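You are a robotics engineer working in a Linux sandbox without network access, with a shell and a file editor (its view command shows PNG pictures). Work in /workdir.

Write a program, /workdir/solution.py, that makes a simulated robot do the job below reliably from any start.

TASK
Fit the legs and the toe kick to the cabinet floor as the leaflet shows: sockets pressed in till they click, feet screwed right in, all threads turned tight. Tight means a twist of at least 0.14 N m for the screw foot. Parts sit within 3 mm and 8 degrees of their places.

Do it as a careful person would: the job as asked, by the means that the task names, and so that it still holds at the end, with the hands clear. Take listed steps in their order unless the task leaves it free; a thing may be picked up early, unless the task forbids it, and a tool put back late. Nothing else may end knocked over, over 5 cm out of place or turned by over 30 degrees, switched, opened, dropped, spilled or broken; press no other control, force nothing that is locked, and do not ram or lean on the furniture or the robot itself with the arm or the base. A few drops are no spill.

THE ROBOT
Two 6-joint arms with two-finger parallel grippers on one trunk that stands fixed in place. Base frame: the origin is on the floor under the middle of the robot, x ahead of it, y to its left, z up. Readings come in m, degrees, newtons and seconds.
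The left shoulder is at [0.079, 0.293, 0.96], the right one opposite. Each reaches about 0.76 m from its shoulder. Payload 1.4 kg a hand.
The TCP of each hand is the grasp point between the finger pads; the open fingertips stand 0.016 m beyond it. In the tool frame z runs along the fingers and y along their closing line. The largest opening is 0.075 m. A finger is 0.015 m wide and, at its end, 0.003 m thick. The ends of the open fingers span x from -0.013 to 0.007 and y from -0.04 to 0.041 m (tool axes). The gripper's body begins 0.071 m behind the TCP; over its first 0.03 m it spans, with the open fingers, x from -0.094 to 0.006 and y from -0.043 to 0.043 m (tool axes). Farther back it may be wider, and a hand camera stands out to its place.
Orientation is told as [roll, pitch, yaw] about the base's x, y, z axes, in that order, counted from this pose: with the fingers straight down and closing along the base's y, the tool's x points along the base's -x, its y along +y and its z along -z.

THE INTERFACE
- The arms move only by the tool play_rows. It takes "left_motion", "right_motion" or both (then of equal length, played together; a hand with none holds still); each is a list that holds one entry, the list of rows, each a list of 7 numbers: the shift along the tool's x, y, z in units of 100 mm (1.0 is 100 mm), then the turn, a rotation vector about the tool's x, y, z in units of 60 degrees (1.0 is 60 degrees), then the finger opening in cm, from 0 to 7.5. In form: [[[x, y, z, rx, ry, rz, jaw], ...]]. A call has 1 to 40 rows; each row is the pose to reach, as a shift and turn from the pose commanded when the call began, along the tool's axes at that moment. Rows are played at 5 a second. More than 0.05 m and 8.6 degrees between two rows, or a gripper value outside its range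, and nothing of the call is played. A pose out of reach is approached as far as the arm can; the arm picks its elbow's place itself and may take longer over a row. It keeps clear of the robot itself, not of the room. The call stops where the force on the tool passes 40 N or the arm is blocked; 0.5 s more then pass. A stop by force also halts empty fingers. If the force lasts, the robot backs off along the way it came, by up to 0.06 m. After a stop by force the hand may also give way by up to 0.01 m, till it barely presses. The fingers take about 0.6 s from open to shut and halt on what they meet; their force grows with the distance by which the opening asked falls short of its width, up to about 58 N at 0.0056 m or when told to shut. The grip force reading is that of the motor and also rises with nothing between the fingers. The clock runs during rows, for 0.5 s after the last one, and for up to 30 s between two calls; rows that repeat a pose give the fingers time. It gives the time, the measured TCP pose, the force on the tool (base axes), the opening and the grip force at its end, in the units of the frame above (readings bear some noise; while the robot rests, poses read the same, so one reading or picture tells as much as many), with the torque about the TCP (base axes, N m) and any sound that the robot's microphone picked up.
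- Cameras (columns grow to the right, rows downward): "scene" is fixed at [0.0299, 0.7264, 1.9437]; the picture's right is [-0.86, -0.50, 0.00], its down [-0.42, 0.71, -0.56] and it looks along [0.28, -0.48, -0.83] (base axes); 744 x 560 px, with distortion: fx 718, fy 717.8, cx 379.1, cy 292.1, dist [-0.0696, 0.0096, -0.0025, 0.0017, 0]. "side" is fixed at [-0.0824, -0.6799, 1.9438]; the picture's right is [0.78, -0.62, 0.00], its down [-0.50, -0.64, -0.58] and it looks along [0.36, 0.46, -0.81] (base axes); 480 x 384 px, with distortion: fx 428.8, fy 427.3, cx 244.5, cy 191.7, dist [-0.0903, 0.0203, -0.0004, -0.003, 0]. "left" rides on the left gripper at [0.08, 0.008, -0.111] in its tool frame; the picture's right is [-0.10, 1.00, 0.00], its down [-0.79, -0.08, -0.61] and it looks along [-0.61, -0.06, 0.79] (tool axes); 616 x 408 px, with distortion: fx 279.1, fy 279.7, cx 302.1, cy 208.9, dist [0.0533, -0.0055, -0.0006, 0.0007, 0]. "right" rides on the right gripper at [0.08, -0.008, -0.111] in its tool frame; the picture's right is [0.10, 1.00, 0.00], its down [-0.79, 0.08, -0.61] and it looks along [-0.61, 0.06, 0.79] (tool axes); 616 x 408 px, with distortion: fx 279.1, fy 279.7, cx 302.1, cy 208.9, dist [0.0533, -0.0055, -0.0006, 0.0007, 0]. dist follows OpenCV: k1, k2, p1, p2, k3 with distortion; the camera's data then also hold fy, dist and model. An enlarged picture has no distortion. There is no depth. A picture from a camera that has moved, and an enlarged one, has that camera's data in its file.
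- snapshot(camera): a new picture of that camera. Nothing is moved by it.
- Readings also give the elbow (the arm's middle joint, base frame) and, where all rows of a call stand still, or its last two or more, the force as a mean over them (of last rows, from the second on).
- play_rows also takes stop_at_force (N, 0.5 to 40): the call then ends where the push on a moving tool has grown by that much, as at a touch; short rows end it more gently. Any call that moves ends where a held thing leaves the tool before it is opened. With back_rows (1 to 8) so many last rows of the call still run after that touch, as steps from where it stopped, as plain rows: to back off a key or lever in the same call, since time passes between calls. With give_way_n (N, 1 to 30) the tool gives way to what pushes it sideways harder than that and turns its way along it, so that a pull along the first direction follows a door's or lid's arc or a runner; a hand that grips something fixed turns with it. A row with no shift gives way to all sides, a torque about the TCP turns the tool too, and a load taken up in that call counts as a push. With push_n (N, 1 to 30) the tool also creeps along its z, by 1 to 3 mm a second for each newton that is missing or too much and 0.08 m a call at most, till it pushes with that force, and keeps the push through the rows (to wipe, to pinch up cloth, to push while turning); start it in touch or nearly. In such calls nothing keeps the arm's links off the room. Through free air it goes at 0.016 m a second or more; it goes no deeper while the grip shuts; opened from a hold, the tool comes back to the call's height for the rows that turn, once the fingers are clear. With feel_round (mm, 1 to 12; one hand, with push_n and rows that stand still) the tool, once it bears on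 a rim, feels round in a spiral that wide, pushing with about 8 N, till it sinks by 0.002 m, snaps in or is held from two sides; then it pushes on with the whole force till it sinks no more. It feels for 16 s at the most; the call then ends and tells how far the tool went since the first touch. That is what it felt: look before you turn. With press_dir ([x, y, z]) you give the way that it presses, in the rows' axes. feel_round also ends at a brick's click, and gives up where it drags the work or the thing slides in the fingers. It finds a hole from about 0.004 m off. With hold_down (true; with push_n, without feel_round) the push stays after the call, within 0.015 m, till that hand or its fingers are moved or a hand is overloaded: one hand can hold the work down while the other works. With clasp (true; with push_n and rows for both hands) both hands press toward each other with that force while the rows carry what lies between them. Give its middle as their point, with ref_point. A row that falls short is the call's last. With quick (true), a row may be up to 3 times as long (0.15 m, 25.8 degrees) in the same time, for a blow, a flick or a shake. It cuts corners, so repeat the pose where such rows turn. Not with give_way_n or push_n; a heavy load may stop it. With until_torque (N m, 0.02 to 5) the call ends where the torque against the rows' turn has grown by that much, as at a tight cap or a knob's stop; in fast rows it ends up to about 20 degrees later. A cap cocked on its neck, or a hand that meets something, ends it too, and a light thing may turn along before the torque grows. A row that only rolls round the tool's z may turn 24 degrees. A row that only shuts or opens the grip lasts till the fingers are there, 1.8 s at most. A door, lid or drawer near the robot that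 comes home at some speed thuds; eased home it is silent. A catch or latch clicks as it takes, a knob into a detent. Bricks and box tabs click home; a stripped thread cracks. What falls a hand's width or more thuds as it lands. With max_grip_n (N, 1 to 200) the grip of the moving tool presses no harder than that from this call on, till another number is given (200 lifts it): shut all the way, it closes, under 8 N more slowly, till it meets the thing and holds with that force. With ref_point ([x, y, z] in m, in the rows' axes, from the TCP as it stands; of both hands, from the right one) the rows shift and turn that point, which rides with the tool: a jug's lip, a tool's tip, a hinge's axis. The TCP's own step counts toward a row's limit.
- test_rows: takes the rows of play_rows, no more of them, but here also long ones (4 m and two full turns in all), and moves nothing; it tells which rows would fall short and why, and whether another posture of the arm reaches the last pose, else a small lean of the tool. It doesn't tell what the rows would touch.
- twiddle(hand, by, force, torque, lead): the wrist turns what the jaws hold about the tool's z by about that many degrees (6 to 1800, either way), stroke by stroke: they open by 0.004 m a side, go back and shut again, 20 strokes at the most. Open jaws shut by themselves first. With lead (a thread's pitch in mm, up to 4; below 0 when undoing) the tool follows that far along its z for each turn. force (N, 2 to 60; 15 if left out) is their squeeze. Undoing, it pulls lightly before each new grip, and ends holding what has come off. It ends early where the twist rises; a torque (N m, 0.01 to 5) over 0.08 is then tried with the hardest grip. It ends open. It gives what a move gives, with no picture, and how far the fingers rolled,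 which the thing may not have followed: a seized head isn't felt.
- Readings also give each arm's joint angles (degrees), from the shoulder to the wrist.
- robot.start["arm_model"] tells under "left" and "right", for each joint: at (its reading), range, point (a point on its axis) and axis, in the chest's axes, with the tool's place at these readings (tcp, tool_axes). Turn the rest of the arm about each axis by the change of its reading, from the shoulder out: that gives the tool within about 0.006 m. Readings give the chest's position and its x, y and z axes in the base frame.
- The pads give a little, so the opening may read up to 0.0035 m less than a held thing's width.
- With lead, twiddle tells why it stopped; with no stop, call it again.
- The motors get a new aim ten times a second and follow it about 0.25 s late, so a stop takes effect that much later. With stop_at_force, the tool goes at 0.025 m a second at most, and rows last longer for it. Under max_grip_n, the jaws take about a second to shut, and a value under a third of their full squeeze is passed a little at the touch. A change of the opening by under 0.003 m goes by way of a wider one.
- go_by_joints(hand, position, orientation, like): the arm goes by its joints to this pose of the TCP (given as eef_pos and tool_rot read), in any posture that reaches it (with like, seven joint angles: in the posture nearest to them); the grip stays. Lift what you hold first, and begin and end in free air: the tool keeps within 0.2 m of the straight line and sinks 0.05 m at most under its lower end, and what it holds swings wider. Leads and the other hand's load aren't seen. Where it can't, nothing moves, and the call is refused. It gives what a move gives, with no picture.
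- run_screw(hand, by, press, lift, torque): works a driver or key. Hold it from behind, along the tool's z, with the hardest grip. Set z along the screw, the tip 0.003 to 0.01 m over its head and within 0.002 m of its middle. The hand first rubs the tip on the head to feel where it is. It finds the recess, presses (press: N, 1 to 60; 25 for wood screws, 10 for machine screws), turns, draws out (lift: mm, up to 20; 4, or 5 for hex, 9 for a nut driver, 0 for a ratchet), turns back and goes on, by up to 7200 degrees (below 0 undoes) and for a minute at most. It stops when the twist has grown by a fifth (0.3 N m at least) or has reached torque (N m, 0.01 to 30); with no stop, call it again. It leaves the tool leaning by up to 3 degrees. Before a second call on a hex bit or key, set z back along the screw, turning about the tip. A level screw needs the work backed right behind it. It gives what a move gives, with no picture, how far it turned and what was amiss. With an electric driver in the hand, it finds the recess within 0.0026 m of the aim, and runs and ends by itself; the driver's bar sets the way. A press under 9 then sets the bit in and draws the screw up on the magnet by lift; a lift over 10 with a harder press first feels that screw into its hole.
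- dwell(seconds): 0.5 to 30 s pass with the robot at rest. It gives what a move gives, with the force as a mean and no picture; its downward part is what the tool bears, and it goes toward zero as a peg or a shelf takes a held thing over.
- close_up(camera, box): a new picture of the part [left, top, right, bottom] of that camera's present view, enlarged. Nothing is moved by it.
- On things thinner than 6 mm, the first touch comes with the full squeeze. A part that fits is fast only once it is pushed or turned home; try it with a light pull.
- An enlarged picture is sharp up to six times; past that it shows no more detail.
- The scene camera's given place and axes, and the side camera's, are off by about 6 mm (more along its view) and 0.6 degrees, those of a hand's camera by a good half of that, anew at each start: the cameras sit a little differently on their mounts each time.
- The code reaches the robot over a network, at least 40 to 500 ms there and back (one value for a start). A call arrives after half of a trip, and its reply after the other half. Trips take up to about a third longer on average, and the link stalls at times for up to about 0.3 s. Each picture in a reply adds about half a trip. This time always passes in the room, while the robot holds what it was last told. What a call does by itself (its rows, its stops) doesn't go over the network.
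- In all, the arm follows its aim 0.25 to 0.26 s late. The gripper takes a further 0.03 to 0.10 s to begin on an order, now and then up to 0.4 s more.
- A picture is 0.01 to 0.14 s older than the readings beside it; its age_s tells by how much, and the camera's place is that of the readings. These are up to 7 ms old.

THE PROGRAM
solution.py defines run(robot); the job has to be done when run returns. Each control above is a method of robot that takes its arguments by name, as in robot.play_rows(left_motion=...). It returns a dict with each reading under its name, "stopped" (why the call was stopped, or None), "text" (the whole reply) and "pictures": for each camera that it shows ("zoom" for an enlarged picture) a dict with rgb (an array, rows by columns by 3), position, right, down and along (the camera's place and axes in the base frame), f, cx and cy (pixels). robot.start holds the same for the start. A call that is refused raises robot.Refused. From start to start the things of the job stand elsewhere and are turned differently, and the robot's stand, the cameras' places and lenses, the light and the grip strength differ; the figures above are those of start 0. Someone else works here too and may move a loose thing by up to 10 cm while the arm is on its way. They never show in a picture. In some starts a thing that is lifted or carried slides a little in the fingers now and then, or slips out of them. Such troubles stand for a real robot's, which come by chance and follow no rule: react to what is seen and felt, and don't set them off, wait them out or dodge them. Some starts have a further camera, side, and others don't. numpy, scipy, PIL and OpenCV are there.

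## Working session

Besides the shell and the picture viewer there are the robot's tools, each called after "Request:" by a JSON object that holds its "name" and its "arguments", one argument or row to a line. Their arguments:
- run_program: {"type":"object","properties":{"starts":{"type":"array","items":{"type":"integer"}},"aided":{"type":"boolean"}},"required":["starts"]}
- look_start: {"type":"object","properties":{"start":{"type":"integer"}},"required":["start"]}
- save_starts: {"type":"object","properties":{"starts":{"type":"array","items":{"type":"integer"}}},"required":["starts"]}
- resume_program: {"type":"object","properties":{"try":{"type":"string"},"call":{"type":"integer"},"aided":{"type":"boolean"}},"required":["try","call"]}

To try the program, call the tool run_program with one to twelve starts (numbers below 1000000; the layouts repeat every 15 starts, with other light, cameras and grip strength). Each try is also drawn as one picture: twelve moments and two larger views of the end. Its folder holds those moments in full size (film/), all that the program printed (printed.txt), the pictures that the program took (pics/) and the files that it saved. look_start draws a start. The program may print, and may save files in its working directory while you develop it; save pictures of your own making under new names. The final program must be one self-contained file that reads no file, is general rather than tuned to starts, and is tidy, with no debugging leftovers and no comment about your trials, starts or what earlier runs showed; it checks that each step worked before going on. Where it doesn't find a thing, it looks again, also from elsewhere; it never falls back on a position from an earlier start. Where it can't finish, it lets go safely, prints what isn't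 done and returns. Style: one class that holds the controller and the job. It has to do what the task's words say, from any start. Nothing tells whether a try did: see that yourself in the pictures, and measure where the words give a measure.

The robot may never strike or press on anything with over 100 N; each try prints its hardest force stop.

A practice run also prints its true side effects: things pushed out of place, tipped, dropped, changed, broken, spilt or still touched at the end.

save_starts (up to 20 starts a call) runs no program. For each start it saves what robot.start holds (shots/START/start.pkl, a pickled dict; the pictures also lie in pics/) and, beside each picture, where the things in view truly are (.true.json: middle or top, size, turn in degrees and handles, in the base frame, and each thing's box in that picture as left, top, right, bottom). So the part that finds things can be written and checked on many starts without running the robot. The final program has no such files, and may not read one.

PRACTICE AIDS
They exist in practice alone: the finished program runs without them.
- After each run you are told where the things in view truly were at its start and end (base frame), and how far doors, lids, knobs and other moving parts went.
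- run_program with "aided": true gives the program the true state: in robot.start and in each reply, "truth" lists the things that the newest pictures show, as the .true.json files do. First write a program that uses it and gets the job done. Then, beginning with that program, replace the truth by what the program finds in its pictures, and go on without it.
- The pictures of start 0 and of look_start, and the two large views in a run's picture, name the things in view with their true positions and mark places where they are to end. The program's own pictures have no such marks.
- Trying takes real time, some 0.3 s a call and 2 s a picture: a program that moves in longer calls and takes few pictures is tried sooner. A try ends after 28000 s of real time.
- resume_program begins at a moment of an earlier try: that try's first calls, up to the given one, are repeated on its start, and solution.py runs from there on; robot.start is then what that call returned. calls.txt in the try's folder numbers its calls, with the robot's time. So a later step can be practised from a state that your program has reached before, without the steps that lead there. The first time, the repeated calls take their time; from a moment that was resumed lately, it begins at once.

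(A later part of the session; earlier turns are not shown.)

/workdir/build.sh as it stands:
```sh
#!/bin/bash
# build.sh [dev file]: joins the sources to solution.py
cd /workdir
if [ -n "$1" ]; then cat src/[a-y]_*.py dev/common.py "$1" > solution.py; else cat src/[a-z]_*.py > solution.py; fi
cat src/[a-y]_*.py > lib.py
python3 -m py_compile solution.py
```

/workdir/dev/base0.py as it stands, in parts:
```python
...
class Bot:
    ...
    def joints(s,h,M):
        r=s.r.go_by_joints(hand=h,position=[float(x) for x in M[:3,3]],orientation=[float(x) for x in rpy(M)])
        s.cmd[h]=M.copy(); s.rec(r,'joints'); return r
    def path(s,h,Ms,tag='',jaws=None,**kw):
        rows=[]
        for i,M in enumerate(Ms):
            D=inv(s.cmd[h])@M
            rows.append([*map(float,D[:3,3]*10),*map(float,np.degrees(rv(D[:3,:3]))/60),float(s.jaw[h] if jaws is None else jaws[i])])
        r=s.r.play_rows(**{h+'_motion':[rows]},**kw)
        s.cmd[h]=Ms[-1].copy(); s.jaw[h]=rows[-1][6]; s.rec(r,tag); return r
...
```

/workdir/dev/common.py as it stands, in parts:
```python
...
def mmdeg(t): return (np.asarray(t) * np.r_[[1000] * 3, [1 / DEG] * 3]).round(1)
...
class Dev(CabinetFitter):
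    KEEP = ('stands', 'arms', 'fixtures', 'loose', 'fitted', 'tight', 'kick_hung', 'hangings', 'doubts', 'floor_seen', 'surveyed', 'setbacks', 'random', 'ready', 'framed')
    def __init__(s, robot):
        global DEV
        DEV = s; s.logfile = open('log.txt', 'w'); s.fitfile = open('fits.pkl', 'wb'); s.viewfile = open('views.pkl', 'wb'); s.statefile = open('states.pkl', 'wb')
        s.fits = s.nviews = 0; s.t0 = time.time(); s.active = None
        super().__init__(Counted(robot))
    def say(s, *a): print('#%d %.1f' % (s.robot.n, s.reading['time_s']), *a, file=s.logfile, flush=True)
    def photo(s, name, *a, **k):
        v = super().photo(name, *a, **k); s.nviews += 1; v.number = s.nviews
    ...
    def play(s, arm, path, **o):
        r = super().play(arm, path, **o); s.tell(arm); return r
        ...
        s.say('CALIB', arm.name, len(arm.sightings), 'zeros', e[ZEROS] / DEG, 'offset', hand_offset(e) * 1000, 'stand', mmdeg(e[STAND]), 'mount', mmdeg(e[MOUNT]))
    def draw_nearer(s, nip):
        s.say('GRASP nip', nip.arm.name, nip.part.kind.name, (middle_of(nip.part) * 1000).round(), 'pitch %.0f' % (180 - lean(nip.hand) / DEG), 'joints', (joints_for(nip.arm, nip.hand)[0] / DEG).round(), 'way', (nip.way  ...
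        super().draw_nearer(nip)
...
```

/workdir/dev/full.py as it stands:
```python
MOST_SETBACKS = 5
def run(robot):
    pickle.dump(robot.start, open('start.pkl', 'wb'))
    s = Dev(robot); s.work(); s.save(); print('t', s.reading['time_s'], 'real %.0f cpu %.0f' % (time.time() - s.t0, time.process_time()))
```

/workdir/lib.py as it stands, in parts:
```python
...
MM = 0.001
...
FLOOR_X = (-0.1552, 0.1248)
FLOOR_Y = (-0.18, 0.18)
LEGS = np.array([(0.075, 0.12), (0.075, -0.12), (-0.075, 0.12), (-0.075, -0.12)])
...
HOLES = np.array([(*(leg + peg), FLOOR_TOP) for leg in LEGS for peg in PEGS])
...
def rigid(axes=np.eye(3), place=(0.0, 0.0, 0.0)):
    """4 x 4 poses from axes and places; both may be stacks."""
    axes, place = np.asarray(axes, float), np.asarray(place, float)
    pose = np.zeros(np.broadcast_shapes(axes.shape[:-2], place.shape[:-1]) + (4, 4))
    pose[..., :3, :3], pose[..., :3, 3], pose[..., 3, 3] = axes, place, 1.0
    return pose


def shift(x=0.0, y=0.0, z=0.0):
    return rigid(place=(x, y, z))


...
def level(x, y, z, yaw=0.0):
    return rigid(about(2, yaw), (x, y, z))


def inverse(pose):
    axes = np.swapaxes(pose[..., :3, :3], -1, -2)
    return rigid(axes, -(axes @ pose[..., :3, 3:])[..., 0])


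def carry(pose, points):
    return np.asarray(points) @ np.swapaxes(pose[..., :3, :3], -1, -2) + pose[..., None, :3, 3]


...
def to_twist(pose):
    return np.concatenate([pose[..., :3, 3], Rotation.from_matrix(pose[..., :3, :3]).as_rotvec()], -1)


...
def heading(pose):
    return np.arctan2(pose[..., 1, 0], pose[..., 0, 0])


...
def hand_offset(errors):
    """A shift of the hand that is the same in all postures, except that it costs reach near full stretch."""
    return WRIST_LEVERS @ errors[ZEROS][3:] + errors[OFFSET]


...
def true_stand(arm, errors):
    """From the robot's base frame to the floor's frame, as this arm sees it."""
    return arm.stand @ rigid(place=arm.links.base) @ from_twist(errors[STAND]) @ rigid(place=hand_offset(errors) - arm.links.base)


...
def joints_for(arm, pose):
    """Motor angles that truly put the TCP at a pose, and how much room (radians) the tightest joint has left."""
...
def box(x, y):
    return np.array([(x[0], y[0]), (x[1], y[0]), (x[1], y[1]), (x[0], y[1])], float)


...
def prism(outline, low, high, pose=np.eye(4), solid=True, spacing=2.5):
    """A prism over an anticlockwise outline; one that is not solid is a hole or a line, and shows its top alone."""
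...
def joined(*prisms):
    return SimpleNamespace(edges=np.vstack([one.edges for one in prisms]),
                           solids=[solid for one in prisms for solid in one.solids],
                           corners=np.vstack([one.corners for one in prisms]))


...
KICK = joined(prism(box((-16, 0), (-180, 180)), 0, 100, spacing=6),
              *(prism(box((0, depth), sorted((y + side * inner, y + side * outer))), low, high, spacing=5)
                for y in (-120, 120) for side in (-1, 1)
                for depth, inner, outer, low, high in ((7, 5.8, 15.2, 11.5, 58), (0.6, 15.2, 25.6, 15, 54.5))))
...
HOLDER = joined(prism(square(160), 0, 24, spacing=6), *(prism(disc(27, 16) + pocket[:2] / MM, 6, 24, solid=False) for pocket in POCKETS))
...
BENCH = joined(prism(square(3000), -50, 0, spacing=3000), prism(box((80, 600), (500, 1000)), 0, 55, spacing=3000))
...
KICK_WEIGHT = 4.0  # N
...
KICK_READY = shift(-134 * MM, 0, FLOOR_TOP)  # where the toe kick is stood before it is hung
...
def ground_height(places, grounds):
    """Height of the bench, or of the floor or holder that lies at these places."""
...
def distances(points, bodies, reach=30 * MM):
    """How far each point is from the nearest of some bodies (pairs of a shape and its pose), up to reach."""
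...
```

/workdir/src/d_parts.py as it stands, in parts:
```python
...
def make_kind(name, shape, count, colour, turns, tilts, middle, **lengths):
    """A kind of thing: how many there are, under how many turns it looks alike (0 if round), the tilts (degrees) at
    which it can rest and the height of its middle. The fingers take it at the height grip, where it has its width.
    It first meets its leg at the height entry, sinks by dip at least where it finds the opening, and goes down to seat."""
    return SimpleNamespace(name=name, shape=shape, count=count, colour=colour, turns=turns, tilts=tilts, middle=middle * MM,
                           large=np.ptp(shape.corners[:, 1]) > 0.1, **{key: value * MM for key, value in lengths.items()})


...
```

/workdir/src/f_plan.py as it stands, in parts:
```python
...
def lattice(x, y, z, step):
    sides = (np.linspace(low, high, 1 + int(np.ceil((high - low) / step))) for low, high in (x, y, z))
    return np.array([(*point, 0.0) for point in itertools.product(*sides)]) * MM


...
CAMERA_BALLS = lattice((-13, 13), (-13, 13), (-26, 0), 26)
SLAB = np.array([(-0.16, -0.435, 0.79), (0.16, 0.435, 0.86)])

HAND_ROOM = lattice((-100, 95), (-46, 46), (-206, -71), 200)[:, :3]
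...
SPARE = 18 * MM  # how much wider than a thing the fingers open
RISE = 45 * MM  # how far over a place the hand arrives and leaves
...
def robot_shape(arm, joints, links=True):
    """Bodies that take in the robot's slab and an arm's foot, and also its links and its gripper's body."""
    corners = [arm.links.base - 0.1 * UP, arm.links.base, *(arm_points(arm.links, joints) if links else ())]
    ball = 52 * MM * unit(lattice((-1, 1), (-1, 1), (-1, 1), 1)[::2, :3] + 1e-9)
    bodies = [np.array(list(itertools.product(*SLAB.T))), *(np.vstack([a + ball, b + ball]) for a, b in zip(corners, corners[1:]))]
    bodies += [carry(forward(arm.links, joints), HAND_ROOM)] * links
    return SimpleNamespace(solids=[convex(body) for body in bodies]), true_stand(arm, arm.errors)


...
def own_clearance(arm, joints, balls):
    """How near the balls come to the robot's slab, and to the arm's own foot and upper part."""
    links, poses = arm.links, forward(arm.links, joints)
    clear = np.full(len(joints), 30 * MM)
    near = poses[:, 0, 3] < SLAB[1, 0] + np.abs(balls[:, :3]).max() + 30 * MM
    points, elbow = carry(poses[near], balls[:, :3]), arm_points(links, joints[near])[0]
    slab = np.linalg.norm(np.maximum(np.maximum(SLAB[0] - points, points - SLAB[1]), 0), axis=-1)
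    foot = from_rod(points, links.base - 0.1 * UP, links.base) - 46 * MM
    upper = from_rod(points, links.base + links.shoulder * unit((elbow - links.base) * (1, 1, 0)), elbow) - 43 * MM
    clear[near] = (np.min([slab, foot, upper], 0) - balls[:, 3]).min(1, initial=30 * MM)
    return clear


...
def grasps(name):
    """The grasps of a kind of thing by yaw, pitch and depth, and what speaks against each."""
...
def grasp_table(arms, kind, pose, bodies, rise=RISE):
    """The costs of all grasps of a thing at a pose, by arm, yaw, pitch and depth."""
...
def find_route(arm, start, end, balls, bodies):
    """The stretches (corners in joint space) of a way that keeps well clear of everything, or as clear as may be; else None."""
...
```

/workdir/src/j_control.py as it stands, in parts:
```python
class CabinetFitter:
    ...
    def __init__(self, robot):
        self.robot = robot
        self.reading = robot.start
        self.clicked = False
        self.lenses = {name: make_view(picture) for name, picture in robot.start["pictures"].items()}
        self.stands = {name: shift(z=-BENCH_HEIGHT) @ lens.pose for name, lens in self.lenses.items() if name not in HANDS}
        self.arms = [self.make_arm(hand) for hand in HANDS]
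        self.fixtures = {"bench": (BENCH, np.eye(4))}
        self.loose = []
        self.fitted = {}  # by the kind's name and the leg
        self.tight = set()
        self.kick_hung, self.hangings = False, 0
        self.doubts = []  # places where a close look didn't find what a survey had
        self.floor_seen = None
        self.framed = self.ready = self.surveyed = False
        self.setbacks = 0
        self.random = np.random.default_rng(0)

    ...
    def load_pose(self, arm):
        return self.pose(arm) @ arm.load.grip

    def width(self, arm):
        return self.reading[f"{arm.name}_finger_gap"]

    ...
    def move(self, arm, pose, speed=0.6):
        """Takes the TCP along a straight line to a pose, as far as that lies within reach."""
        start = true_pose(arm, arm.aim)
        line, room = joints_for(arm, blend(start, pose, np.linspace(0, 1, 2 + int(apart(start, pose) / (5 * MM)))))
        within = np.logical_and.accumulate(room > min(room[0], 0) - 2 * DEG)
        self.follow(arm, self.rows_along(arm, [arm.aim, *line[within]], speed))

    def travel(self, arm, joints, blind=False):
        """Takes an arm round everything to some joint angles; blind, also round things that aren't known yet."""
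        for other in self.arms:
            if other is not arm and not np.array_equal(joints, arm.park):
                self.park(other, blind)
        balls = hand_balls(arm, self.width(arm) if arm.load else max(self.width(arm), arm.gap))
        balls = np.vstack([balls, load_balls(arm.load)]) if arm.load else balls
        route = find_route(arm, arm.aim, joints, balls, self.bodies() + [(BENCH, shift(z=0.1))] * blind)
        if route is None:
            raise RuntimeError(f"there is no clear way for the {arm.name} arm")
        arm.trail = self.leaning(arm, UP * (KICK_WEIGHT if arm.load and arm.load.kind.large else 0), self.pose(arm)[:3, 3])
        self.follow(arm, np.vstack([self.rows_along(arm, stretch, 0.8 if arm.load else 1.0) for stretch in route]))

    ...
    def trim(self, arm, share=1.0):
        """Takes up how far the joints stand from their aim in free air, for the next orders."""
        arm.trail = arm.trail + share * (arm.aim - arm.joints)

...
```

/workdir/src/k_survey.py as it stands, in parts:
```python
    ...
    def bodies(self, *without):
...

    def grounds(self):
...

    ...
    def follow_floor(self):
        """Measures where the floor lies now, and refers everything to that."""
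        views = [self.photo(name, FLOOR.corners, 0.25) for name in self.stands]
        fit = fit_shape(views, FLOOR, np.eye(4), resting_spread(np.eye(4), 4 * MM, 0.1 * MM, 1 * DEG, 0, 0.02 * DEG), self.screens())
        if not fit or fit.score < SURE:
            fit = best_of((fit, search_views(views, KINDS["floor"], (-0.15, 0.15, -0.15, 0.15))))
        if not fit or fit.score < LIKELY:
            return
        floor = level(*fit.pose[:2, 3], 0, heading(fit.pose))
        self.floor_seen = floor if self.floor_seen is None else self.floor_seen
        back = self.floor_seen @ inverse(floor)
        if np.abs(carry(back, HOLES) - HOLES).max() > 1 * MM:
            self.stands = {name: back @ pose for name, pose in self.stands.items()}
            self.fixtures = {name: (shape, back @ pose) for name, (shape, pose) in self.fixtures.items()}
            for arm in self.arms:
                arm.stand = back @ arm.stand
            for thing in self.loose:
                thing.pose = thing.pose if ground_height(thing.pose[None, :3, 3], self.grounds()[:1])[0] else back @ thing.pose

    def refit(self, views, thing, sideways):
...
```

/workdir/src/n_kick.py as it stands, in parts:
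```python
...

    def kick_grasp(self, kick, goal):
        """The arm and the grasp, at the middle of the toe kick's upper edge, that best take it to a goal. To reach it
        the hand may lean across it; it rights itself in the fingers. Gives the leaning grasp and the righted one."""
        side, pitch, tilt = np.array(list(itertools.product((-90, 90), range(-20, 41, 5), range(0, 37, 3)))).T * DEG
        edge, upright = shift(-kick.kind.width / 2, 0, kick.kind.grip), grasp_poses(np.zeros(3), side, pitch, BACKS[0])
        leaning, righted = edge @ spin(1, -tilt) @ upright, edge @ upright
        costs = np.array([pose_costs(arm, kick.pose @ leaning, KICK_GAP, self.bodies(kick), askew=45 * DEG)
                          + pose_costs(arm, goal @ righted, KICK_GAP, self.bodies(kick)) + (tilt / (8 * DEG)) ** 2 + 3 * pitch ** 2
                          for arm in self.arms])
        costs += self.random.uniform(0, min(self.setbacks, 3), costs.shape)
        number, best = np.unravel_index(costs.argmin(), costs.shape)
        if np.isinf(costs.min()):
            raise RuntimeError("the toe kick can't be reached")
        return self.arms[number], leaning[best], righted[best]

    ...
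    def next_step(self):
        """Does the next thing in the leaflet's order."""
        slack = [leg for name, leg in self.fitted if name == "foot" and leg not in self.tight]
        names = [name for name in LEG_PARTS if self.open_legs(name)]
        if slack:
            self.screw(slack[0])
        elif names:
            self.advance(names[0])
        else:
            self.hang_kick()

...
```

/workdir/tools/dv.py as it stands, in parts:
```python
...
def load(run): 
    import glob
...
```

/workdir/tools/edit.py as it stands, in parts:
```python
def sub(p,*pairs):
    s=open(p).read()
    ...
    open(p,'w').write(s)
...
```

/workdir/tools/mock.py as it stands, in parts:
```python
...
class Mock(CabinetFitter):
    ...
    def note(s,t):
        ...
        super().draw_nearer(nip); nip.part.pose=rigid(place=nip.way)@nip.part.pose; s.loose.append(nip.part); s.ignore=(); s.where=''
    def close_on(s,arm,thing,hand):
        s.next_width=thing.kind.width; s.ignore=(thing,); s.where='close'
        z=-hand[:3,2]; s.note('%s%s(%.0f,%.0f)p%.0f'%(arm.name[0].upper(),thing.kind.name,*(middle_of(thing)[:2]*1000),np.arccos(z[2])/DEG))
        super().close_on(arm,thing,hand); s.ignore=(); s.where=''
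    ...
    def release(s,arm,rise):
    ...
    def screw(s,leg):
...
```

View /workdir/shots/7/pics/000_scene.png

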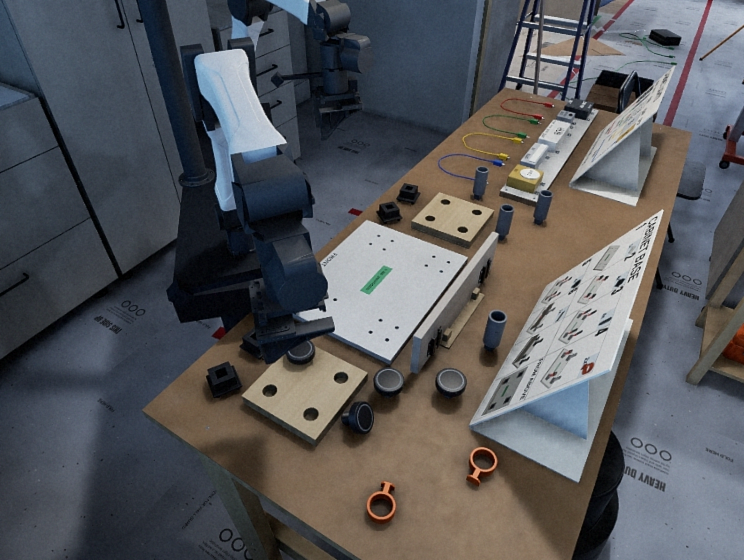

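View /workdir/shots/7/pics/000_side.png

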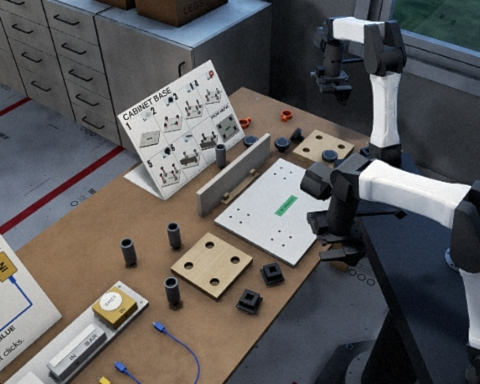

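```bash
cd /workdir; for r in runs/018_* runs/019_*; do echo "== $r $(tail -n 2 $r/printed.txt | tr '\n' ' ' | cut -c1-150)"; grep -h TROUBLE $r/log.txt | cut -c1-130; done; ls runs/019_start45; grep -l "thud" runs/01[89]*/log.txt
```

```text
== runs/018_start30 Not done: 1 x clip, 4 x foot, 4 x screwing a foot tight, the toe kick. t 2504.0 real 3685 cpu 424 
#53 95.5 TROUBLE in next_step RuntimeError("the tube isn't where it was seen") ['next_step:2104', 'next_step:2011', 'advance:1626'
#70 142.2 TROUBLE in next_step RuntimeError("the tube isn't where it was seen") ['next_step:2104', 'next_step:2011', 'advance:1626
#304 495.4 TROUBLE in next_step RuntimeError("the fingers didn't close on the clip") ['next_step:2104', 'next_step:2011', 'advance
== runs/018_start31 The legs and the toe kick are fitted. t 1203.0 real 2134 cpu 87 
#434 810.0 TROUBLE in next_step RuntimeError("the foot isn't where it was seen") ['next_step:2104', 'next_step:2011', 'advance:162
== runs/018_start32 The legs and the toe kick are fitted. t 1074.7 real 1933 cpu 73 
== runs/018_start33 Not done: the toe kick. t 1590.6 real 2919 cpu 178 
#377 611.3 TROUBLE in next_step RuntimeError("the clip isn't seen in the hand") ['next_step:2104', 'next_step:2011', 'advance:1627
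#418 668.4 TROUBLE in next_step RuntimeError("the clip isn't seen in the hand") ['next_step:2104', 'next_step:2011', 'advance:1627
#458 723.5 TROUBLE in next_step RuntimeError("the clip isn't seen in the hand") ['next_step:2104', 'next_step:2011', 'advance:1627
#919 1465.1 TROUBLE in next_step RuntimeError("the toe kick doesn't go down on the tabs") ['next_step:2104', 'next_step:2013', 'ha
#961 1508.8 TROUBLE in next_step RuntimeError('the left arm was stopped: stopped in row 1 (left hand): the held thing left the too
#1029 1590.6 TROUBLE in next_step RuntimeError("the toe kick isn't in its place") ['next_step:2104', 'next_step:2013', 'hang_kick:
== runs/018_start34 Not done: 1 x foot, 1 x screwing a foot tight, the toe kick. t 1023.5 real 1857 cpu 116 
#570 977.2 TROUBLE in next_step RuntimeError('no foot can be brought to its place') ['next_step:2104', 'next_step:2011', 'advance:
#584 989.5 TROUBLE in next_step RuntimeError('no foot can be brought to its place') ['next_step:2104', 'next_step:2011', 'advance:
#594 997.5 TROUBLE in next_step RuntimeError('no foot can be brought to its place') ['next_step:2104', 'next_step:2011', 'advance:
#604 1006.1 TROUBLE in next_step RuntimeError('no foot can be brought to its place') ['next_step:2104', 'next_step:2011', 'advance
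#614 1014.9 TROUBLE in next_step RuntimeError('no foot can be brought to its place') ['next_step:2104', 'next_step:2011', 'advance
#624 1023.5 TROUBLE in next_step RuntimeError('no foot can be brought to its place') ['next_step:2104', 'next_step:2011', 'advance
== runs/018_start35 The legs and the toe kick are fitted. t 948.1 real 1813 cpu 94 
#567 878.8 TROUBLE in next_step RuntimeError('the left arm was stopped: stopped in row 6 (left hand): the held thing left the tool
== runs/018_start36 The legs and the toe kick are fitted. t 1195.8 real 2146 cpu 85 
== runs/018_start38 Not done: 1 x clip, 4 x foot, 4 x screwing a foot tight, the toe kick. t 678.4 real 1147 cpu 130 
#279 507.6 TROUBLE in next_step RuntimeError("the fingers didn't close on the clip") ['next_step:2104', 'next_step:2011', 'advance
#293 520.3 TROUBLE in next_step RuntimeError('no clip can be brought to its place') ['next_step:2104', 'next_step:2011', 'advance:
#320 588.5 TROUBLE in next_step RuntimeError('no clip can be brought to its place') ['next_step:2104', 'next_step:2011', 'advance:
#353 647.0 TROUBLE in next_step RuntimeError('no clip can be brought to its place') ['next_step:2104', 'next_step:2011', 'advance:
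#367 662.2 TROUBLE in next_step RuntimeError('no clip can be brought to its place') ['next_step:2104', 'next_step:2011', 'advance:
#377 678.4 TROUBLE in next_step RuntimeError('no clip can be brought to its place') ['next_step:2104', 'next_step:2011', 'advance:
== runs/018_start39 Not done: 1 x foot, 1 x screwing a foot tight, the toe kick. t 982.2 real 1908 cpu 244 
#445 718.5 TROUBLE in next_step RuntimeError('no foot can be brought to its place') ['next_step:2104', 'next_step:2011', 'advance:
#462 765.6 TROUBLE in next_step RuntimeError("the foot isn't where it was seen") ['next_step:2104', 'next_step:2011', 'advance:162
#479 812.0 TROUBLE in next_step RuntimeError("the foot isn't where it was seen") ['next_step:2104', 'next_step:2011', 'advance:162
#562 969.2 TROUBLE in next_step RuntimeError('no foot can be brought to its place') ['next_step:2104', 'next_step:2011', 'advance:
#573 975.7 TROUBLE in next_step RuntimeError('no foot can be brought to its place') ['next_step:2104', 'next_step:2011', 'advance:
#583 982.2 TROUBLE in next_step RuntimeError('no foot can be brought to its place') ['next_step:2104', 'next_step:2011', 'advance:
== runs/018_start41 Not done: 1 x foot, 1 x screwing a foot tight, the toe kick. t 827.9 real 1595 cpu 102 
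#229 334.7 TROUBLE in next_step RuntimeError("the clip can't be reached where it lies") ['next_step:2104', 'next_step:2011', 'adva
#518 799.8 TROUBLE in next_step RuntimeError('no foot can be brought to its place') ['next_step:2104', 'next_step:2011', 'advance:
#529 807.6 TROUBLE in next_step RuntimeError('no foot can be brought to its place') ['next_step:2104', 'next_step:2011', 'advance:
#539 814.5 TROUBLE in next_step RuntimeError('no foot can be brought to its place') ['next_step:2104', 'next_step:2011', 'advance:
#549 821.3 TROUBLE in next_step RuntimeError('no foot can be brought to its place') ['next_step:2104', 'next_step:2011', 'advance:
#559 827.9 TROUBLE in next_step RuntimeError('no foot can be brought to its place') ['next_step:2104', 'next_step:2011', 'advance:
== runs/018_start42 The legs and the toe kick are fitted. t 1310.2 real 2294 cpu 51 
#715 1211.5 TROUBLE in next_step RuntimeError("the hand didn't get down to the toe kick") ['next_step:2104', 'next_step:2013', 'ha
== runs/018_start43 Not done: 1 x foot, 1 x screwing a foot tight, the toe kick. t 982.0 real 1792 cpu 108 
#465 799.3 TROUBLE in next_step RuntimeError('there is no clear way for the left arm') ['next_step:2104', 'next_step:2011', 'advan
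#547 950.3 TROUBLE in next_step RuntimeError('no foot can be brought to its place') ['next_step:2104', 'next_step:2011', 'advance:
#558 958.5 TROUBLE in next_step RuntimeError('no foot can be brought to its place') ['next_step:2104', 'next_step:2011', 'advance:
#568 966.2 TROUBLE in next_step RuntimeError('no foot can be brought to its place') ['next_step:2104', 'next_step:2011', 'advance:
#578 973.7 TROUBLE in next_step RuntimeError('no foot can be brought to its place') ['next_step:2104', 'next_step:2011', 'advance:
#588 982.0 TROUBLE in next_step RuntimeError('no foot can be brought to its place') ['next_step:2104', 'next_step:2011', 'advance:
== runs/019_start45 The legs and the toe kick are fitted. t 1304.5 real 2531 cpu 121 
#120 207.1 TROUBLE in next_step RuntimeError("the socket isn't where it was seen") ['next_step:2284', 'next_step:2191', 'advance:1
== runs/019_start46 Not done: 1 x clip, 4 x foot, 4 x screwing a foot tight, the toe kick. t 977.6 real 1780 cpu 136 
#437 737.0 TROUBLE in next_step RuntimeError('no clip is to be seen') ['next_step:2284', 'next_step:2191', 'advance:1726']
#465 783.9 TROUBLE in next_step RuntimeError('no clip is to be seen') ['next_step:2284', 'next_step:2191', 'advance:1726']
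#493 830.3 TROUBLE in next_step RuntimeError('no clip is to be seen') ['next_step:2284', 'next_step:2191', 'advance:1726']
#521 877.3 TROUBLE in next_step RuntimeError('no clip is to be seen') ['next_step:2284', 'next_step:2191', 'advance:1726']
#549 925.3 TROUBLE in next_step RuntimeError('no clip is to be seen') ['next_step:2284', 'next_step:2191', 'advance:1726']
#577 973.1 TROUBLE in next_step RuntimeError('no clip is to be seen') ['next_step:2284', 'next_step:2191', 'advance:1726']
== runs/019_start48 The legs and the toe kick are fitted. t 1129.3 real 2171 cpu 107 
== runs/019_start49 The legs and the toe kick are fitted. t 1394.1 real 2568 cpu 164 
== runs/019_start51 The legs and the toe kick are fitted. t 1299.9 real 2485 cpu 93 
== runs/019_start53 The legs and the toe kick are fitted. t 1292.2 real 2698 cpu 287 
== runs/019_start54 The legs and the toe kick are fitted. t 1382.6 real 2610 cpu 118 
#394 659.8 TROUBLE in next_step RuntimeError("the clip isn't seen in the hand") ['next_step:2284', 'next_step:2191', 'advance:1731
== runs/019_start55 The legs and the toe kick are fitted. t 1283.4 real 2450 cpu 99 
== runs/019_start56 Not done: 1 x clip, 4 x foot, 4 x screwing a foot tight, the toe kick. t 543.5 real 1153 cpu 133 
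#240 369.9 TROUBLE in next_step RuntimeError("the clip isn't where it was seen") ['next_step:2284', 'next_step:2191', 'advance:172
#259 405.1 TROUBLE in next_step RuntimeError("the clip isn't where it was seen") ['next_step:2284', 'next_step:2191', 'advance:172
#290 447.1 TROUBLE in next_step RuntimeError('no clip is to be seen') ['next_step:2284', 'next_step:2191', 'advance:1726']
#306 475.8 TROUBLE in next_step RuntimeError("the clip isn't where it was seen") ['next_step:2284', 'next_step:2191', 'advance:172
#323 506.6 TROUBLE in next_step RuntimeError('the right arm was stopped: right hand out of reach, approached as far as the arm can
#339 534.9 TROUBLE in next_step RuntimeError("the clip isn't where it was seen") ['next_step:2284', 'next_step:2191', 'advance:172
== runs/019_start57 The legs and the toe kick are fitted. t 1138.0 real 2308 cpu 85 
== runs/019_start58 The legs and the toe kick are fitted. t 1458.7 real 2862 cpu 159 
#438 843.0 TROUBLE in next_step RuntimeError("the foot isn't seen on its leg") ['next_step:2284', 'next_step:2191', 'advance:1731'
#524 1022.3 TROUBLE in next_step RuntimeError('there is no clear way for the left arm') ['next_step:2284', 'next_step:2191', 'adva
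#539 1052.8 TROUBLE in next_step RuntimeError('there is no clear way for the left arm') ['next_step:2284', 'next_step:2191', 'adva
#622 1218.7 TROUBLE in next_step RuntimeError('there is no clear way for the left arm') ['next_step:2284', 'next_step:2191', 'adva
== runs/019_start59 The legs and the toe kick are fitted. t 1077.9 real 2232 cpu 81 
calls.txt
film
film.png
fits.pkl
log.txt
pics
printed.txt
solution.py
start.pkl
states.pkl
views.pkl
```

```bash
cd /workdir; cat tools/lg.sh; grep -n "left the tool" runs/01[89]*/log.txt | cut -c1-260; W=200 tools/lg.sh 018_start35 560 572; W=200 tools/lg.sh 018_start33 953 963
```

```text
#!/bin/bash
# lg.sh run from to [grep]: compact log lines by call number
awk -v a=$2 -v b=$3 '{n=substr($1,2)+0} n>=a && n<=b' /workdir/runs/$1*/log.txt | grep -vE "^#[0-9]+ [0-9.]+ +view" | grep -E "${4:-.}" | sed 's/  */ /g; s/\[ /[/g; s/\. / /g; s/\.\]/]/g; s/-0 /0 /g; s/the commanded pose is now the measured one//; s/<next_step//' | sed -E "${Q:-s/ q \[.*e \[[^]]*\]//}" | cut -c1-${W:-215}
runs/018_start33/log.txt:1298:#961 1508.8     l move<hang_kick 4 load [-116.5  -12.5   58.7] off [-0.4 -0.1 -0.2  0.1  0.  -0.1] F [-0.8  0.7  0.3] T [0.   0.03 0.01] gap 0.0 43.5 q [-61  22  97  44   5  31] e [0. 0. 0. 0. 0. 0.] !! stopped in row 1 (left hand
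runs/018_start33/log.txt:1299:#961 1508.8 TROUBLE in next_step RuntimeError('the left arm was stopped: stopped in row 1 (left hand): the held thing left the tool; the commanded pose is now the measured one') ['next_step:2104', 'next_step:2013', 'hang_kick:1933
runs/018_start35/log.txt:772:#567 878.8     l move<take_kick 6 load [-135.7   -4.6   56.9] off [-0.9 -0.1 -0.3  0.1  0.1 -0.1] F [ 0.4 -1.1  0.4] T [ 0.   -0.01 -0.01] gap 0.0 44.6 q [-64  44  63  72   2  28] e [0. 0. 0. 0. 0. 0.] !! stopped in row 6 (left han
runs/018_start35/log.txt:773:#567 878.8 TROUBLE in next_step RuntimeError('the left arm was stopped: stopped in row 6 (left hand): the held thing left the tool; the commanded pose is now the measured one') ['next_step:2104', 'next_step:2013', 'hang_kick:1929',
#561 866.2 fit118 see_tabs<hang_kick CLIP v[107, 108, 109, 110] moved [1.6 -0.3 -0.1 0 0 0.7] at [-74.8 120.1 45.9 0 0 1.4] score 0.60 n 251
#561 866.2 fit119 see_tabs<hang_kick CLIP v[107, 108, 109, 110] moved [1.4 0.6 0 0 0 0.1] at [-74.7 -120.2 46 0 0 0.4] score 0.66 n 224
#562 872.7 l travel<take_kick 23 tcp [-144.6 2.8 152.9] off [-1.2 0 2.6 0 -0.2 0.2] F [-0.4 -1 1.1] T [0.01 0 0.01] gap 55.0 0.0
#563 872.7 fit120 refit<look_closely KICK v[111] moved [0.1 -2.6 -1 0 -0.1 0.2] at [-135.7 -2.8 16.3 0 0.2 0.1] score 0.81 n 115
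#563 872.7 GRASP left toe kick [-136 -3 66] pitch 0 joints [-64 46 69 65 1 28]
#564 873.9 l move<close_on 2 tcp [-143.8 1.4 135.6] off [-0.3 1.2 -0.2 0.5 0.2 -0.1] F [-3.4 4.8 -0.8] T [0.02 0 0.03] gap 55.0 0.0
#565 875.4 l move<close_on 5 tcp [-143.1 0.7 103.8] off [0.4 0.4 -0.5 -0.1 -0.1 0 ] F [-1.2 0.2 0.6] T [0.04 -0.01 0.01] gap 55.0 0.1
#566 876.6 l set_gap<close_on 1 tcp [-143.5 1 102.5] off [0 0.8 -1.8 -0.1 0 -0.1] F [0.7 -1.5 -0.4] T [-0.12 -0.03 -0.09] gap 15.8 58.2
#567 878.8 l move<take_kick 6 load [-135.7 -4.6 56.9] off [-0.9 -0.1 -0.3 0.1 0.1 -0.1] F [0.4 -1.1 0.4] T [0 -0.01 -0.01] gap 0.0 44.6 !! stopped in row 6 (left hand): the held thing left the tool;  
#567 878.8 TROUBLE in next_step RuntimeError('the left arm was stopped: stopped in row 6 (left hand): the held thing left the tool; ') ['next_step:2104', 'next_step:2013', 'hang_kick:1929', 'take_kick
#568 879.6 l let_go<work 1 tcp [-143.4 -0.5 145.1] off [-0.8 0 -0.1 0.2 0 -0.1] F [0.1 -0.2 0.7] T [0.03 0.01 0.05] gap 0.0 44.0
#569 880.5 l set_gap<let_go 1 tcp [-143.4 -0.9 145.1] off [-0.7 -0.3 -0.1 0 0 -0.1] F [-0.9 0.3 0.1] T [0.02 -0.02 0.01] gap 18.1 0.0
#570 881.9 l let_go<work 4 tcp [-143.7 -1 177.3] off [-0.8 0.2 -2.7 0.1 0.1 -0.2] F [-0.4 -0.1 -0.5] T [-0.03 -0.01 -0.03] gap 18.1 0.0
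#571 886.9 l travel<park 22 tcp [-237 561.3 252.4] off [0.3 0.4 1.6 0.1 0.2 -0.7] F [1.3 0.4 0.4] T [0 0.02 -0.02] gap 18.1 0.0
#572 887.7 l renew_order<survey 0 tcp [-237.2 561.1 251.4] off [0.1 0.2 0.6 -0.1 0.4 -0.2] F [-1.9 -2 -2.3] T [0 -0.1 -0.02] gap 18.1 0.0
#953 1489.5 fit200 see_tabs<hang_kick CLIP v[203, 204, 205, 206] moved [1.9 -0.9 0 0 0 1.5] at [-73.7 120.3 46 0 0 1.7] score 0.48 n 201
#953 1489.5 fit201 see_tabs<hang_kick CLIP v[203, 204, 205, 206] moved [1.7 0.4 0 0 0 3.4] at [-74.4 -120.9 46 0 0 3.4] score 0.56 n 203
#954 1501.0 l travel<take_kick 23 tcp [-130.9 3.6 149.4] off [1.1 2 -0.8 0.1 -0.2 0.4] F [0.4 -0.4 0.1] T [0.03 0.03 0 ] gap 55.0 0.2
#955 1501.0 fit202 refit<look_closely KICK v[207] moved [1.9 0.2 -2.3 0.1 -0.2 0.3] at [-122 -2.6 15.6 -0.1 -0.1 -1 ] score 0.75 n 108
#955 1501.0 GRASP left toe kick [-122 -2 66] pitch 11 joints [-61 25 103 37 4 31]
#956 1502.4 l move<close_on 2 tcp [-129 -0.5 138.3] off [1.4 -2.2 3.9 -0.3 -0.2 -0.1] F [-0.5 0.5 0.5] T [0.03 0.01 0.02] gap 55.0 0.0
#957 1504.0 l move<close_on 5 tcp [-130.2 1.2 105.1] off [0.2 -0.4 2.2 -0.2 0.1 0 ] F [-0.2 0.9 -0.1] T [0.03 -0.03 0 ] gap 55.0 0.1
#958 1504.9 l settle<close_on 1 tcp [-130.3 1.4 104.3] off [0.2 -0.3 1.4 -0.1 0 -0.1] F [0.7 -0.8 0.4] T [0.01 0.06 -0.02] gap 55.0 0.1
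#959 1506.1 l set_gap<close_on 1 tcp [-132.6 2 103.2] off [-2.1 0.3 0.3 -0.2 0.6 -0.1] F [0.5 -0.5 1.1] T [0.02 0.09 0.02] gap 15.8 55.5
#960 1508.0 l move<take_kick 6 load [-115.7 -12.2 58.6] off [1.7 -7 4.3 -1.7 -0.2 -0.2] F [-0.1 0.9 -0.5] T [-0.06 0.06 0 ] gap 0.0 43.2
#961 1508.8 l move<hang_kick 4 load [-116.5 -12.5 58.7] off [-0.4 -0.1 -0.2 0.1 0 -0.1] F [-0.8 0.7 0.3] T [0 0.03 0.01] gap 0.0 43.5 !! stopped in row 1 (left hand): the held thing left the tool;  {}
#961 1508.8 TROUBLE in next_step RuntimeError('the left arm was stopped: stopped in row 1 (left hand): the held thing left the tool; ') ['next_step:2104', 'next_step:2013', 'hang_kick:1933', 'move:113
#962 1509.7 l let_go<work 1 tcp [-129.1 -5.5 145.3] off [-0.3 0 -0.2 0.1 -0.1 0 ] F [0.5 1.1 0.1] T [-0.02 0.01 -0.01] gap 0.0 42.8
#963 1510.9 l set_gap<let_go 1 tcp [-129.2 -5.5 145.4] off [-0.3 0 -0.2 0.1 -0.1 0 ] F [0.8 0.1 0.2] T [0.03 -0.01 0.02] gap 18.0 0.1
```

```bash
cd /workdir; python3 - <<'E'
import re,glob
for f in sorted(glob.glob('runs/01[89]*/log.txt')):
    big=[]
    for l in open(f):
        m=re.search(r'^#(\d+) .*fit\d+ (regard_load<\w+|see_kick<regard_kick) (\w+) .*moved \[([^\]]*)\].*score ([\d.]+)',l)
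        if m:
            v=[float(x) for x in m.group(4).split()]
            if ('fetch' not in m.group(2)) and m.group(3)!='KICK' and (max(map(abs,v[:3]))>2.5 or max(map(abs,v[3:5]))>4): big.append((m.group(1),m.group(2)[12:],m.group(3),v,m.group(5)))
    print(f,len(big))
    for b in big[:4]: print('    ',*b)
E
```

```text
runs/018_start30/log.txt 0
runs/018_start31/log.txt 1
     124 take_aim SOCKET [0.3, -0.2, -4.1, -0.1, -0.6, -0.1] 0.79
runs/018_start32/log.txt 0
runs/018_start33/log.txt 1
     458 leave_on_leg CLIP [-1.3, 0.3, -5.6, -0.0, 9.8, 0.5] 0.35
runs/018_start34/log.txt 2
     88 take_aim SOCKET [2.3, -0.4, 3.2, -0.2, 0.3, -0.6] 0.55
     88 take_aim SOCKET [13.0, -0.1, -1.2, -0.2, -0.0, -0.7] 0.70
runs/018_start35/log.txt 0
runs/018_start36/log.txt 0
runs/018_start38/log.txt 0
runs/018_start39/log.txt 2
     101 take_aim SOCKET [1.3, -0.4, -4.6, -0.4, -3.4, 0.0] 0.80
     299 take_aim FOOT [-0.1, -0.7, -3.0, -1.2, -0.4, 0.0] 0.83
runs/018_start41/log.txt 0
runs/018_start42/log.txt 1
     577 take_aim FOOT [2.4, 3.4, 1.0, 1.7, -1.5, 0.1] 0.83
runs/018_start43/log.txt 1
     118 take_aim SOCKET [0.1, 0.1, -2.7, 0.6, 0.0, -0.1] 0.88
runs/019_start45/log.txt 0
runs/019_start46/log.txt 0
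runs/019_start48/log.txt 0
runs/019_start49/log.txt 1
     80 take_aim SOCKET [0.4, -0.1, -3.2, 0.1, -1.7, -0.2] 0.72
runs/019_start51/log.txt 1
     441 take_aim FOOT [3.2, 3.5, -1.2, 0.6, -0.8, -0.8] 0.72
runs/019_start53/log.txt 4
     397 take_aim FOOT [-1.4, -0.6, -5.7, -1.0, -0.3, 0.1] 0.64
     397 take_aim FOOT [0.8, -1.9, -7.4, -3.6, -1.5, 0.5] 0.84
     551 set_down FOOT [0.2, -4.1, 2.3, -3.8, -0.1, 0.1] 0.63
     641 set_down FOOT [-0.5, -6.7, 3.3, -4.3, -0.3, -0.2] 0.64
runs/019_start54/log.txt 2
     146 take_aim TUBE [1.9, -0.6, -10.8, -0.6, -1.6, -6.3] 0.88
     439 leave_on_leg CLIP [-3.5, 3.4, 4.3, 0.6, -3.4, 0.3] 0.69
runs/019_start55/log.txt 1
     553 take_aim FOOT [1.4, 2.6, -0.7, 0.9, -0.4, -0.1] 0.71
runs/019_start56/log.txt 0
runs/019_start57/log.txt 1
     542 take_aim FOOT [3.6, 3.2, 1.0, 1.5, -1.5, -0.1] 0.76
runs/019_start58/log.txt 1
     82 take_aim SOCKET [0.0, -2.4, -3.1, -4.6, 0.0, 0.1] 0.81
runs/019_start59/log.txt 0
```

```bash
cd /workdir; cat tools/edit.py; cp -r src old/src_1950; python3 - <<'E'
import sys; sys.path.insert(0,'tools')
from edit import *
sub('src/f_plan.py','''SLAB = np.array([(-0.16, -0.435, 0.79), (0.16, 0.435, 0.86)])
''','''SLAB = joined(prism(box((-160, 160), (-435, 435)), 790, 860, spacing=1000))  # what the arms stand on, in the robot's base frame
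''','''    bodies = [np.array(list(itertools.product(*SLAB.T))), *(np.vstack''','''    bodies = [SLAB.corners, *(np.vstack''',
'''    near = poses[:, 0, 3] < SLAB[1, 0] + np.abs(balls[:, :3]).max() + 30 * MM
''','''    low, high = SLAB.corners.min(0), SLAB.corners.max(0)
    near = poses[:, 0, 3] < high[0] + np.abs(balls[:, :3]).max() + 30 * MM
''','''    slab = np.linalg.norm(np.maximum(np.maximum(SLAB[0] - points, points - SLAB[1]), 0), axis=-1)
''','''    outside = np.maximum(low - points, points - high)
    slab = np.linalg.norm(np.maximum(outside, 0), axis=-1) + np.minimum(outside.max(-1), 0)
''')
sub('src/j_control.py','''        route = find_route(arm, arm.aim, joints, balls, self.bodies() + [(BENCH, shift(z=0.1))] * blind)
''','''        large = arm.load is not None and arm.load.kind.large
        route = find_route(arm, arm.aim, joints, balls, self.bodies() + [(BENCH, shift(z=0.1))] * blind + [self.slab()] * large)
''','''UP * (KICK_WEIGHT if arm.load and arm.load.kind.large else 0), self.pose''','''UP * KICK_WEIGHT * large, self.pose''',
'''    def width(self, arm):
''','''    def slab(self):
        arm = max(self.arms, key=lambda one: len(one.sightings))
        return SLAB, true_stand(arm, arm.errors) @ rigid(place=-hand_offset(arm.errors))

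    def width(self, arm):
''','''        self.kick_hung, self.hangings = False, 0
''','''        self.kick_hung, self.hangings, self.drags = False, 0, 0
''')
sub('src/k_survey.py','''        back = self.floor_seen @ inverse(floor)
        if np.abs(carry(back, HOLES) - HOLES).max() > 1 * MM:
            self.stands = {name: back @ pose for name, pose in self.stands.items()}
            self.fixtures = {name: (shape, back @ pose) for name, (shape, pose) in self.fixtures.items()}
            for arm in self.arms:
                arm.stand = back @ arm.stand
            for thing in self.loose:
                thing.pose = thing.pose if ground_height(thing.pose[None, :3, 3], self.grounds()[:1])[0] else back @ thing.pose
''','''        moved = floor @ inverse(self.floor_seen)
        if np.abs(carry(moved, HOLES) - HOLES).max() > 1 * MM:
            self.refer_to(moved)

    def on_floor(self, thing):
        return ground_height(thing.pose[None, :3, 3], self.grounds()[:1])[0] > 0

    def refer_to(self, floor):
        """Refers everything to a new pose of the floor."""
        back = inverse(floor)
        self.stands = {name: back @ pose for name, pose in self.stands.items()}
        self.fixtures = {name: (shape, back @ pose) for name, (shape, pose) in self.fixtures.items()}
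        for arm in self.arms:
            arm.stand = back @ arm.stand
        for thing in self.loose:
            thing.pose = thing.pose if self.on_floor(thing) else back @ thing.pose
''')
sub('src/n_kick.py','''    def kick_grasp(self, kick, goal):
''','''    def room_shift(self):
        """The shift of the floor that best lets the toe kick stand on it clear of the robot's slab; None if none is needed.
        Nothing may be in the floor's way but a holder, which gives way a little."""
        ready = carry(KICK_READY, KICK.edges[::2, :3])
        if distances(ready, [self.slab()]).min() > 6 * MM:
            return None
        ways = lattice((-100, 100), (-100, 100), (0, 0), 4)[:, :3]
        costs = np.linalg.norm(ways, axis=1) + 4 * np.maximum(12 * MM - distances(ready + ways[:, None], [self.slab()]).min(1), 0)
        beside = [(thing.kind.shape, thing.pose) for thing in self.loose if not self.on_floor(thing)]
        for shape, pose in beside + [body for body in self.fixtures.values() if body[0] is not BENCH]:
            points = carry(pose, shape.edges[::3, :3]) * (1, 1, 0)
            outside = np.maximum(np.subtract((FLOOR_X[0], FLOOR_Y[0]), points[:, :2] - ways[:, None, :2]),
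                                 np.subtract(points[:, :2] - ways[:, None, :2], (FLOOR_X[1], FLOOR_Y[1])))
            pushed = np.maximum(2 * MM - outside.max(2).min(1), 0)
            costs += np.where(pushed > 35 * MM * (shape is HOLDER), 1 + pushed, pushed)
        way = ways[costs.argmin()]
        return way if np.linalg.norm(way) > 5 * MM else None

    def drag_floor(self, way):
        """Draws the floor some way over the bench by the socket that lies foremost."""
        self.drags += 1
        for leg in np.argsort(-LEGS @ way[:2]):
            socket = self.fitted["socket", leg]
            table = sum(grasp_table(self.arms, socket.kind, rigid(place=share * way) @ socket.pose, self.bodies(socket)) for share in (0, 1))
            if np.isfinite(table).any():
                break
        else:
            raise RuntimeError("no socket can be reached to shift the floor")
        best = np.unravel_index(table.argmin(), table.shape)
        arm, hand = self.arms[best[0]], socket.pose @ grasps("socket")[0][best[1:]]
        arm.gap = socket.kind.width + SPARE
        self.travel(arm, joints_for(arm, shift(z=RISE) @ hand)[0])
        self.close_on(arm, socket, hand)
        start, trail, arm.load, self.surveyed = self.load_pose(arm), arm.trail, None, False
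        grip, hand = inverse(self.pose(arm)) @ start, self.pose(arm)
        for share in np.linspace(0.1, 1, 7):
            self.move(arm, rigid(place=share * way) @ hand, 0.15)
            if np.linalg.norm(self.reading[f"{arm.name}_force"][:2]) > 18:
                break
            self.trim(arm, 0.7)
        arm.trail = trail
        self.play(arm, arm.joints[None])
        end = self.pose(arm) @ grip
        self.refer_to(level(*end[:2, 3], start[2, 3], heading(end)) @ inverse(start))
        self.release(arm, RISE)

    def kick_grasp(self, kick, goal):
''','''        if slack:
            self.screw(slack[0])
''','''        way = self.room_shift() if names[:1] == ["tube"] and self.drags < 4 else None
        if way is not None:
            self.drag_floor(way)
        elif slack:
            self.screw(slack[0])
''')
sub('dev/common.py',"'hangings', ","'hangings', 'drags', ","    def draw_nearer(s, nip):","""    def drag_floor(s, way):
        s.say('GRASP drag', (way * 1000).round()); super().drag_floor(way)
    def refer_to(s, floor):
        s.say('RESULT floor moved', mmdeg(to_twist(floor))); super().refer_to(floor)
    def draw_nearer(s, nip):""")
E
./build.sh dev/full.py; export OMP_NUM_THREADS=1 OPENBLAS_NUM_THREADS=1; timeout 550 python3 tools/mock.py 7 0
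```

```text
def sub(p,*pairs):
    s=open(p).read()
    for a,b in zip(pairs[::2],pairs[1::2]):
        assert s.count(a)==1,(p,a,s.count(a)); s=s.replace(a,b)
    open(p,'w').write(s)
def between(p,a,b,new):
    s=open(p).read(); i=s.index(a); j=s.index(b,i) if b else len(s); open(p,'w').write(s[:i]+new+s[j:])
  74 cpu 1 Rsocket(-123,236)p0
== 7 sim 80 cpu 1 calls 31 pics 24 Traceback (most recent call last):
  File "/workdir/tools/mock.py", line 95, in <module>
    try: m.work()
         ~~~~~~^^
  File "/workdir/lib.py", line 2273, in work
    self.next_step()
    ~~~~~~~~~~~~~~^^
  File "/workdir/lib.py", line 2262, in next_step
    self.advance(names[0])
    ~~~~~~~~~~~~^^^^^^^^^^
  File "/workdir/lib.py", line 1751, in advance
    self.deliver(arm, grasp.prospects)
    ~~~~~~~~~~~~^^^^^^^^^^^^^^^^^^^^^^
  File "/workdir/lib.py", line 1794, in deliver
    entry = self.take_aim(arm, leg, shift(z=kind.entry - kind.seat) @ goal)
  File "/workdir/lib.py", line 1806, in take_aim
    self.travel(arm, self.load_joints(arm, shift(z=HOVER) @ entry))
    ~~~~~~~~~~~^^^^^^^^^^^^^^^^^^^^^^^^^^^^^^^^^^^^^^^^^^^^^^^^^^^^
  File "/workdir/lib.py", line 1212, in travel
    route = find_route(arm, arm.aim, joints, balls, self.bodies() + [(BENCH, shift(z=0.1))] * blind + [self.slab()] * large)
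                                                                                                      ~~~~~~~~~~~~~~^~~~~~~
TypeError: can't multiply sequence by non-int of type 'numpy.bool'
```

```bash
cd /workdir; python3 - <<'E'
import sys; sys.path.insert(0,'tools')
from edit import *
sub('src/d_parts.py','large=np.ptp(shape.corners[:, 1]) > 0.1,','large=bool(np.ptp(shape.corners[:, 1]) > 0.1),')
sub('tools/mock.py','''    def close_on(s,arm,thing,hand):''','''    def drag_floor(s,way):
        s.note('DRAG %s'%(way*1000).round()); s.reading['left_force']=s.reading['right_force']=[0,0,0]; super().drag_floor(way)
    def close_on(s,arm,thing,hand):''')
E
./build.sh dev/full.py; export OMP_NUM_THREADS=1 OPENBLAS_NUM_THREADS=1; timeout 550 python3 tools/mock.py 7 0
```

```text
  74 cpu 1 Rsocket(-123,236)p0
  99 cpu 1 leg0 p0
  107 cpu 2 Rsocket(-125,347)p10
  134 cpu 2 leg1 p10
  143 cpu 2 Rsocket(-110,-378)p0
  171 cpu 2 leg2 p0
  181 cpu 3 Rsocket(-115,-276)p25
  187 cpu 3 LOADSELF  -0
  209 cpu 3 leg3 p25
  213 cpu 4 DRAG [20. 80.  0.]
  216 cpu 4 Rsocket(75,120)p0
  221 cpu 4 HIT  -2
  223 cpu 4 HIT  -5
  225 cpu 4 HIT  -6
  256 cpu 5 Rtube(250,-115)p20
  282 cpu 5 leg1 p20
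  291 cpu 6 Rtube(138,234)p35
  316 cpu 6 leg0 p35
  324 cpu 7 Rtube(17,374)p45
  350 cpu 7 leg2 p45
  359 cpu 8 Rtube(199,350)p70
  380 cpu 9 down(-0,240)t0
  385 cpu 10 Rtube(-0,240)p20
  411 cpu 10 leg3 p20
  421 cpu 11 Rclip(231,-504)p20
  450 cpu 11 leg2 p20
  464 cpu 11 Rclip(333,-354)p30
  499 cpu 12 leg3 p30
  513 cpu 15 Rfoot(134,-316)p0
  538 cpu 15 leg1 p0
  542 cpu 15 screwR 180 p0
  629 cpu 18 Rfoot(228,-254)p10
  656 cpu 18 leg0 p10
  660 cpu 18 screwR 180 p10
  748 cpu 20 Rfoot(-37,-342)p1
  773 cpu 20 leg3 p0
  777 cpu 21 screwR 180 p0
  865 cpu 23 Rfoot(127,-397)p16
  893 cpu 23 leg2 p45
  897 cpu 24 screwR 180 p0
  990 cpu 24 Rtoe kick(166,-62)p0
  1024 cpu 25 Rtoe kick(-134,-0)p0
The legs and the toe kick are fitted.
== 7 sim 1053 cpu 25 calls 414 pics 130 
```

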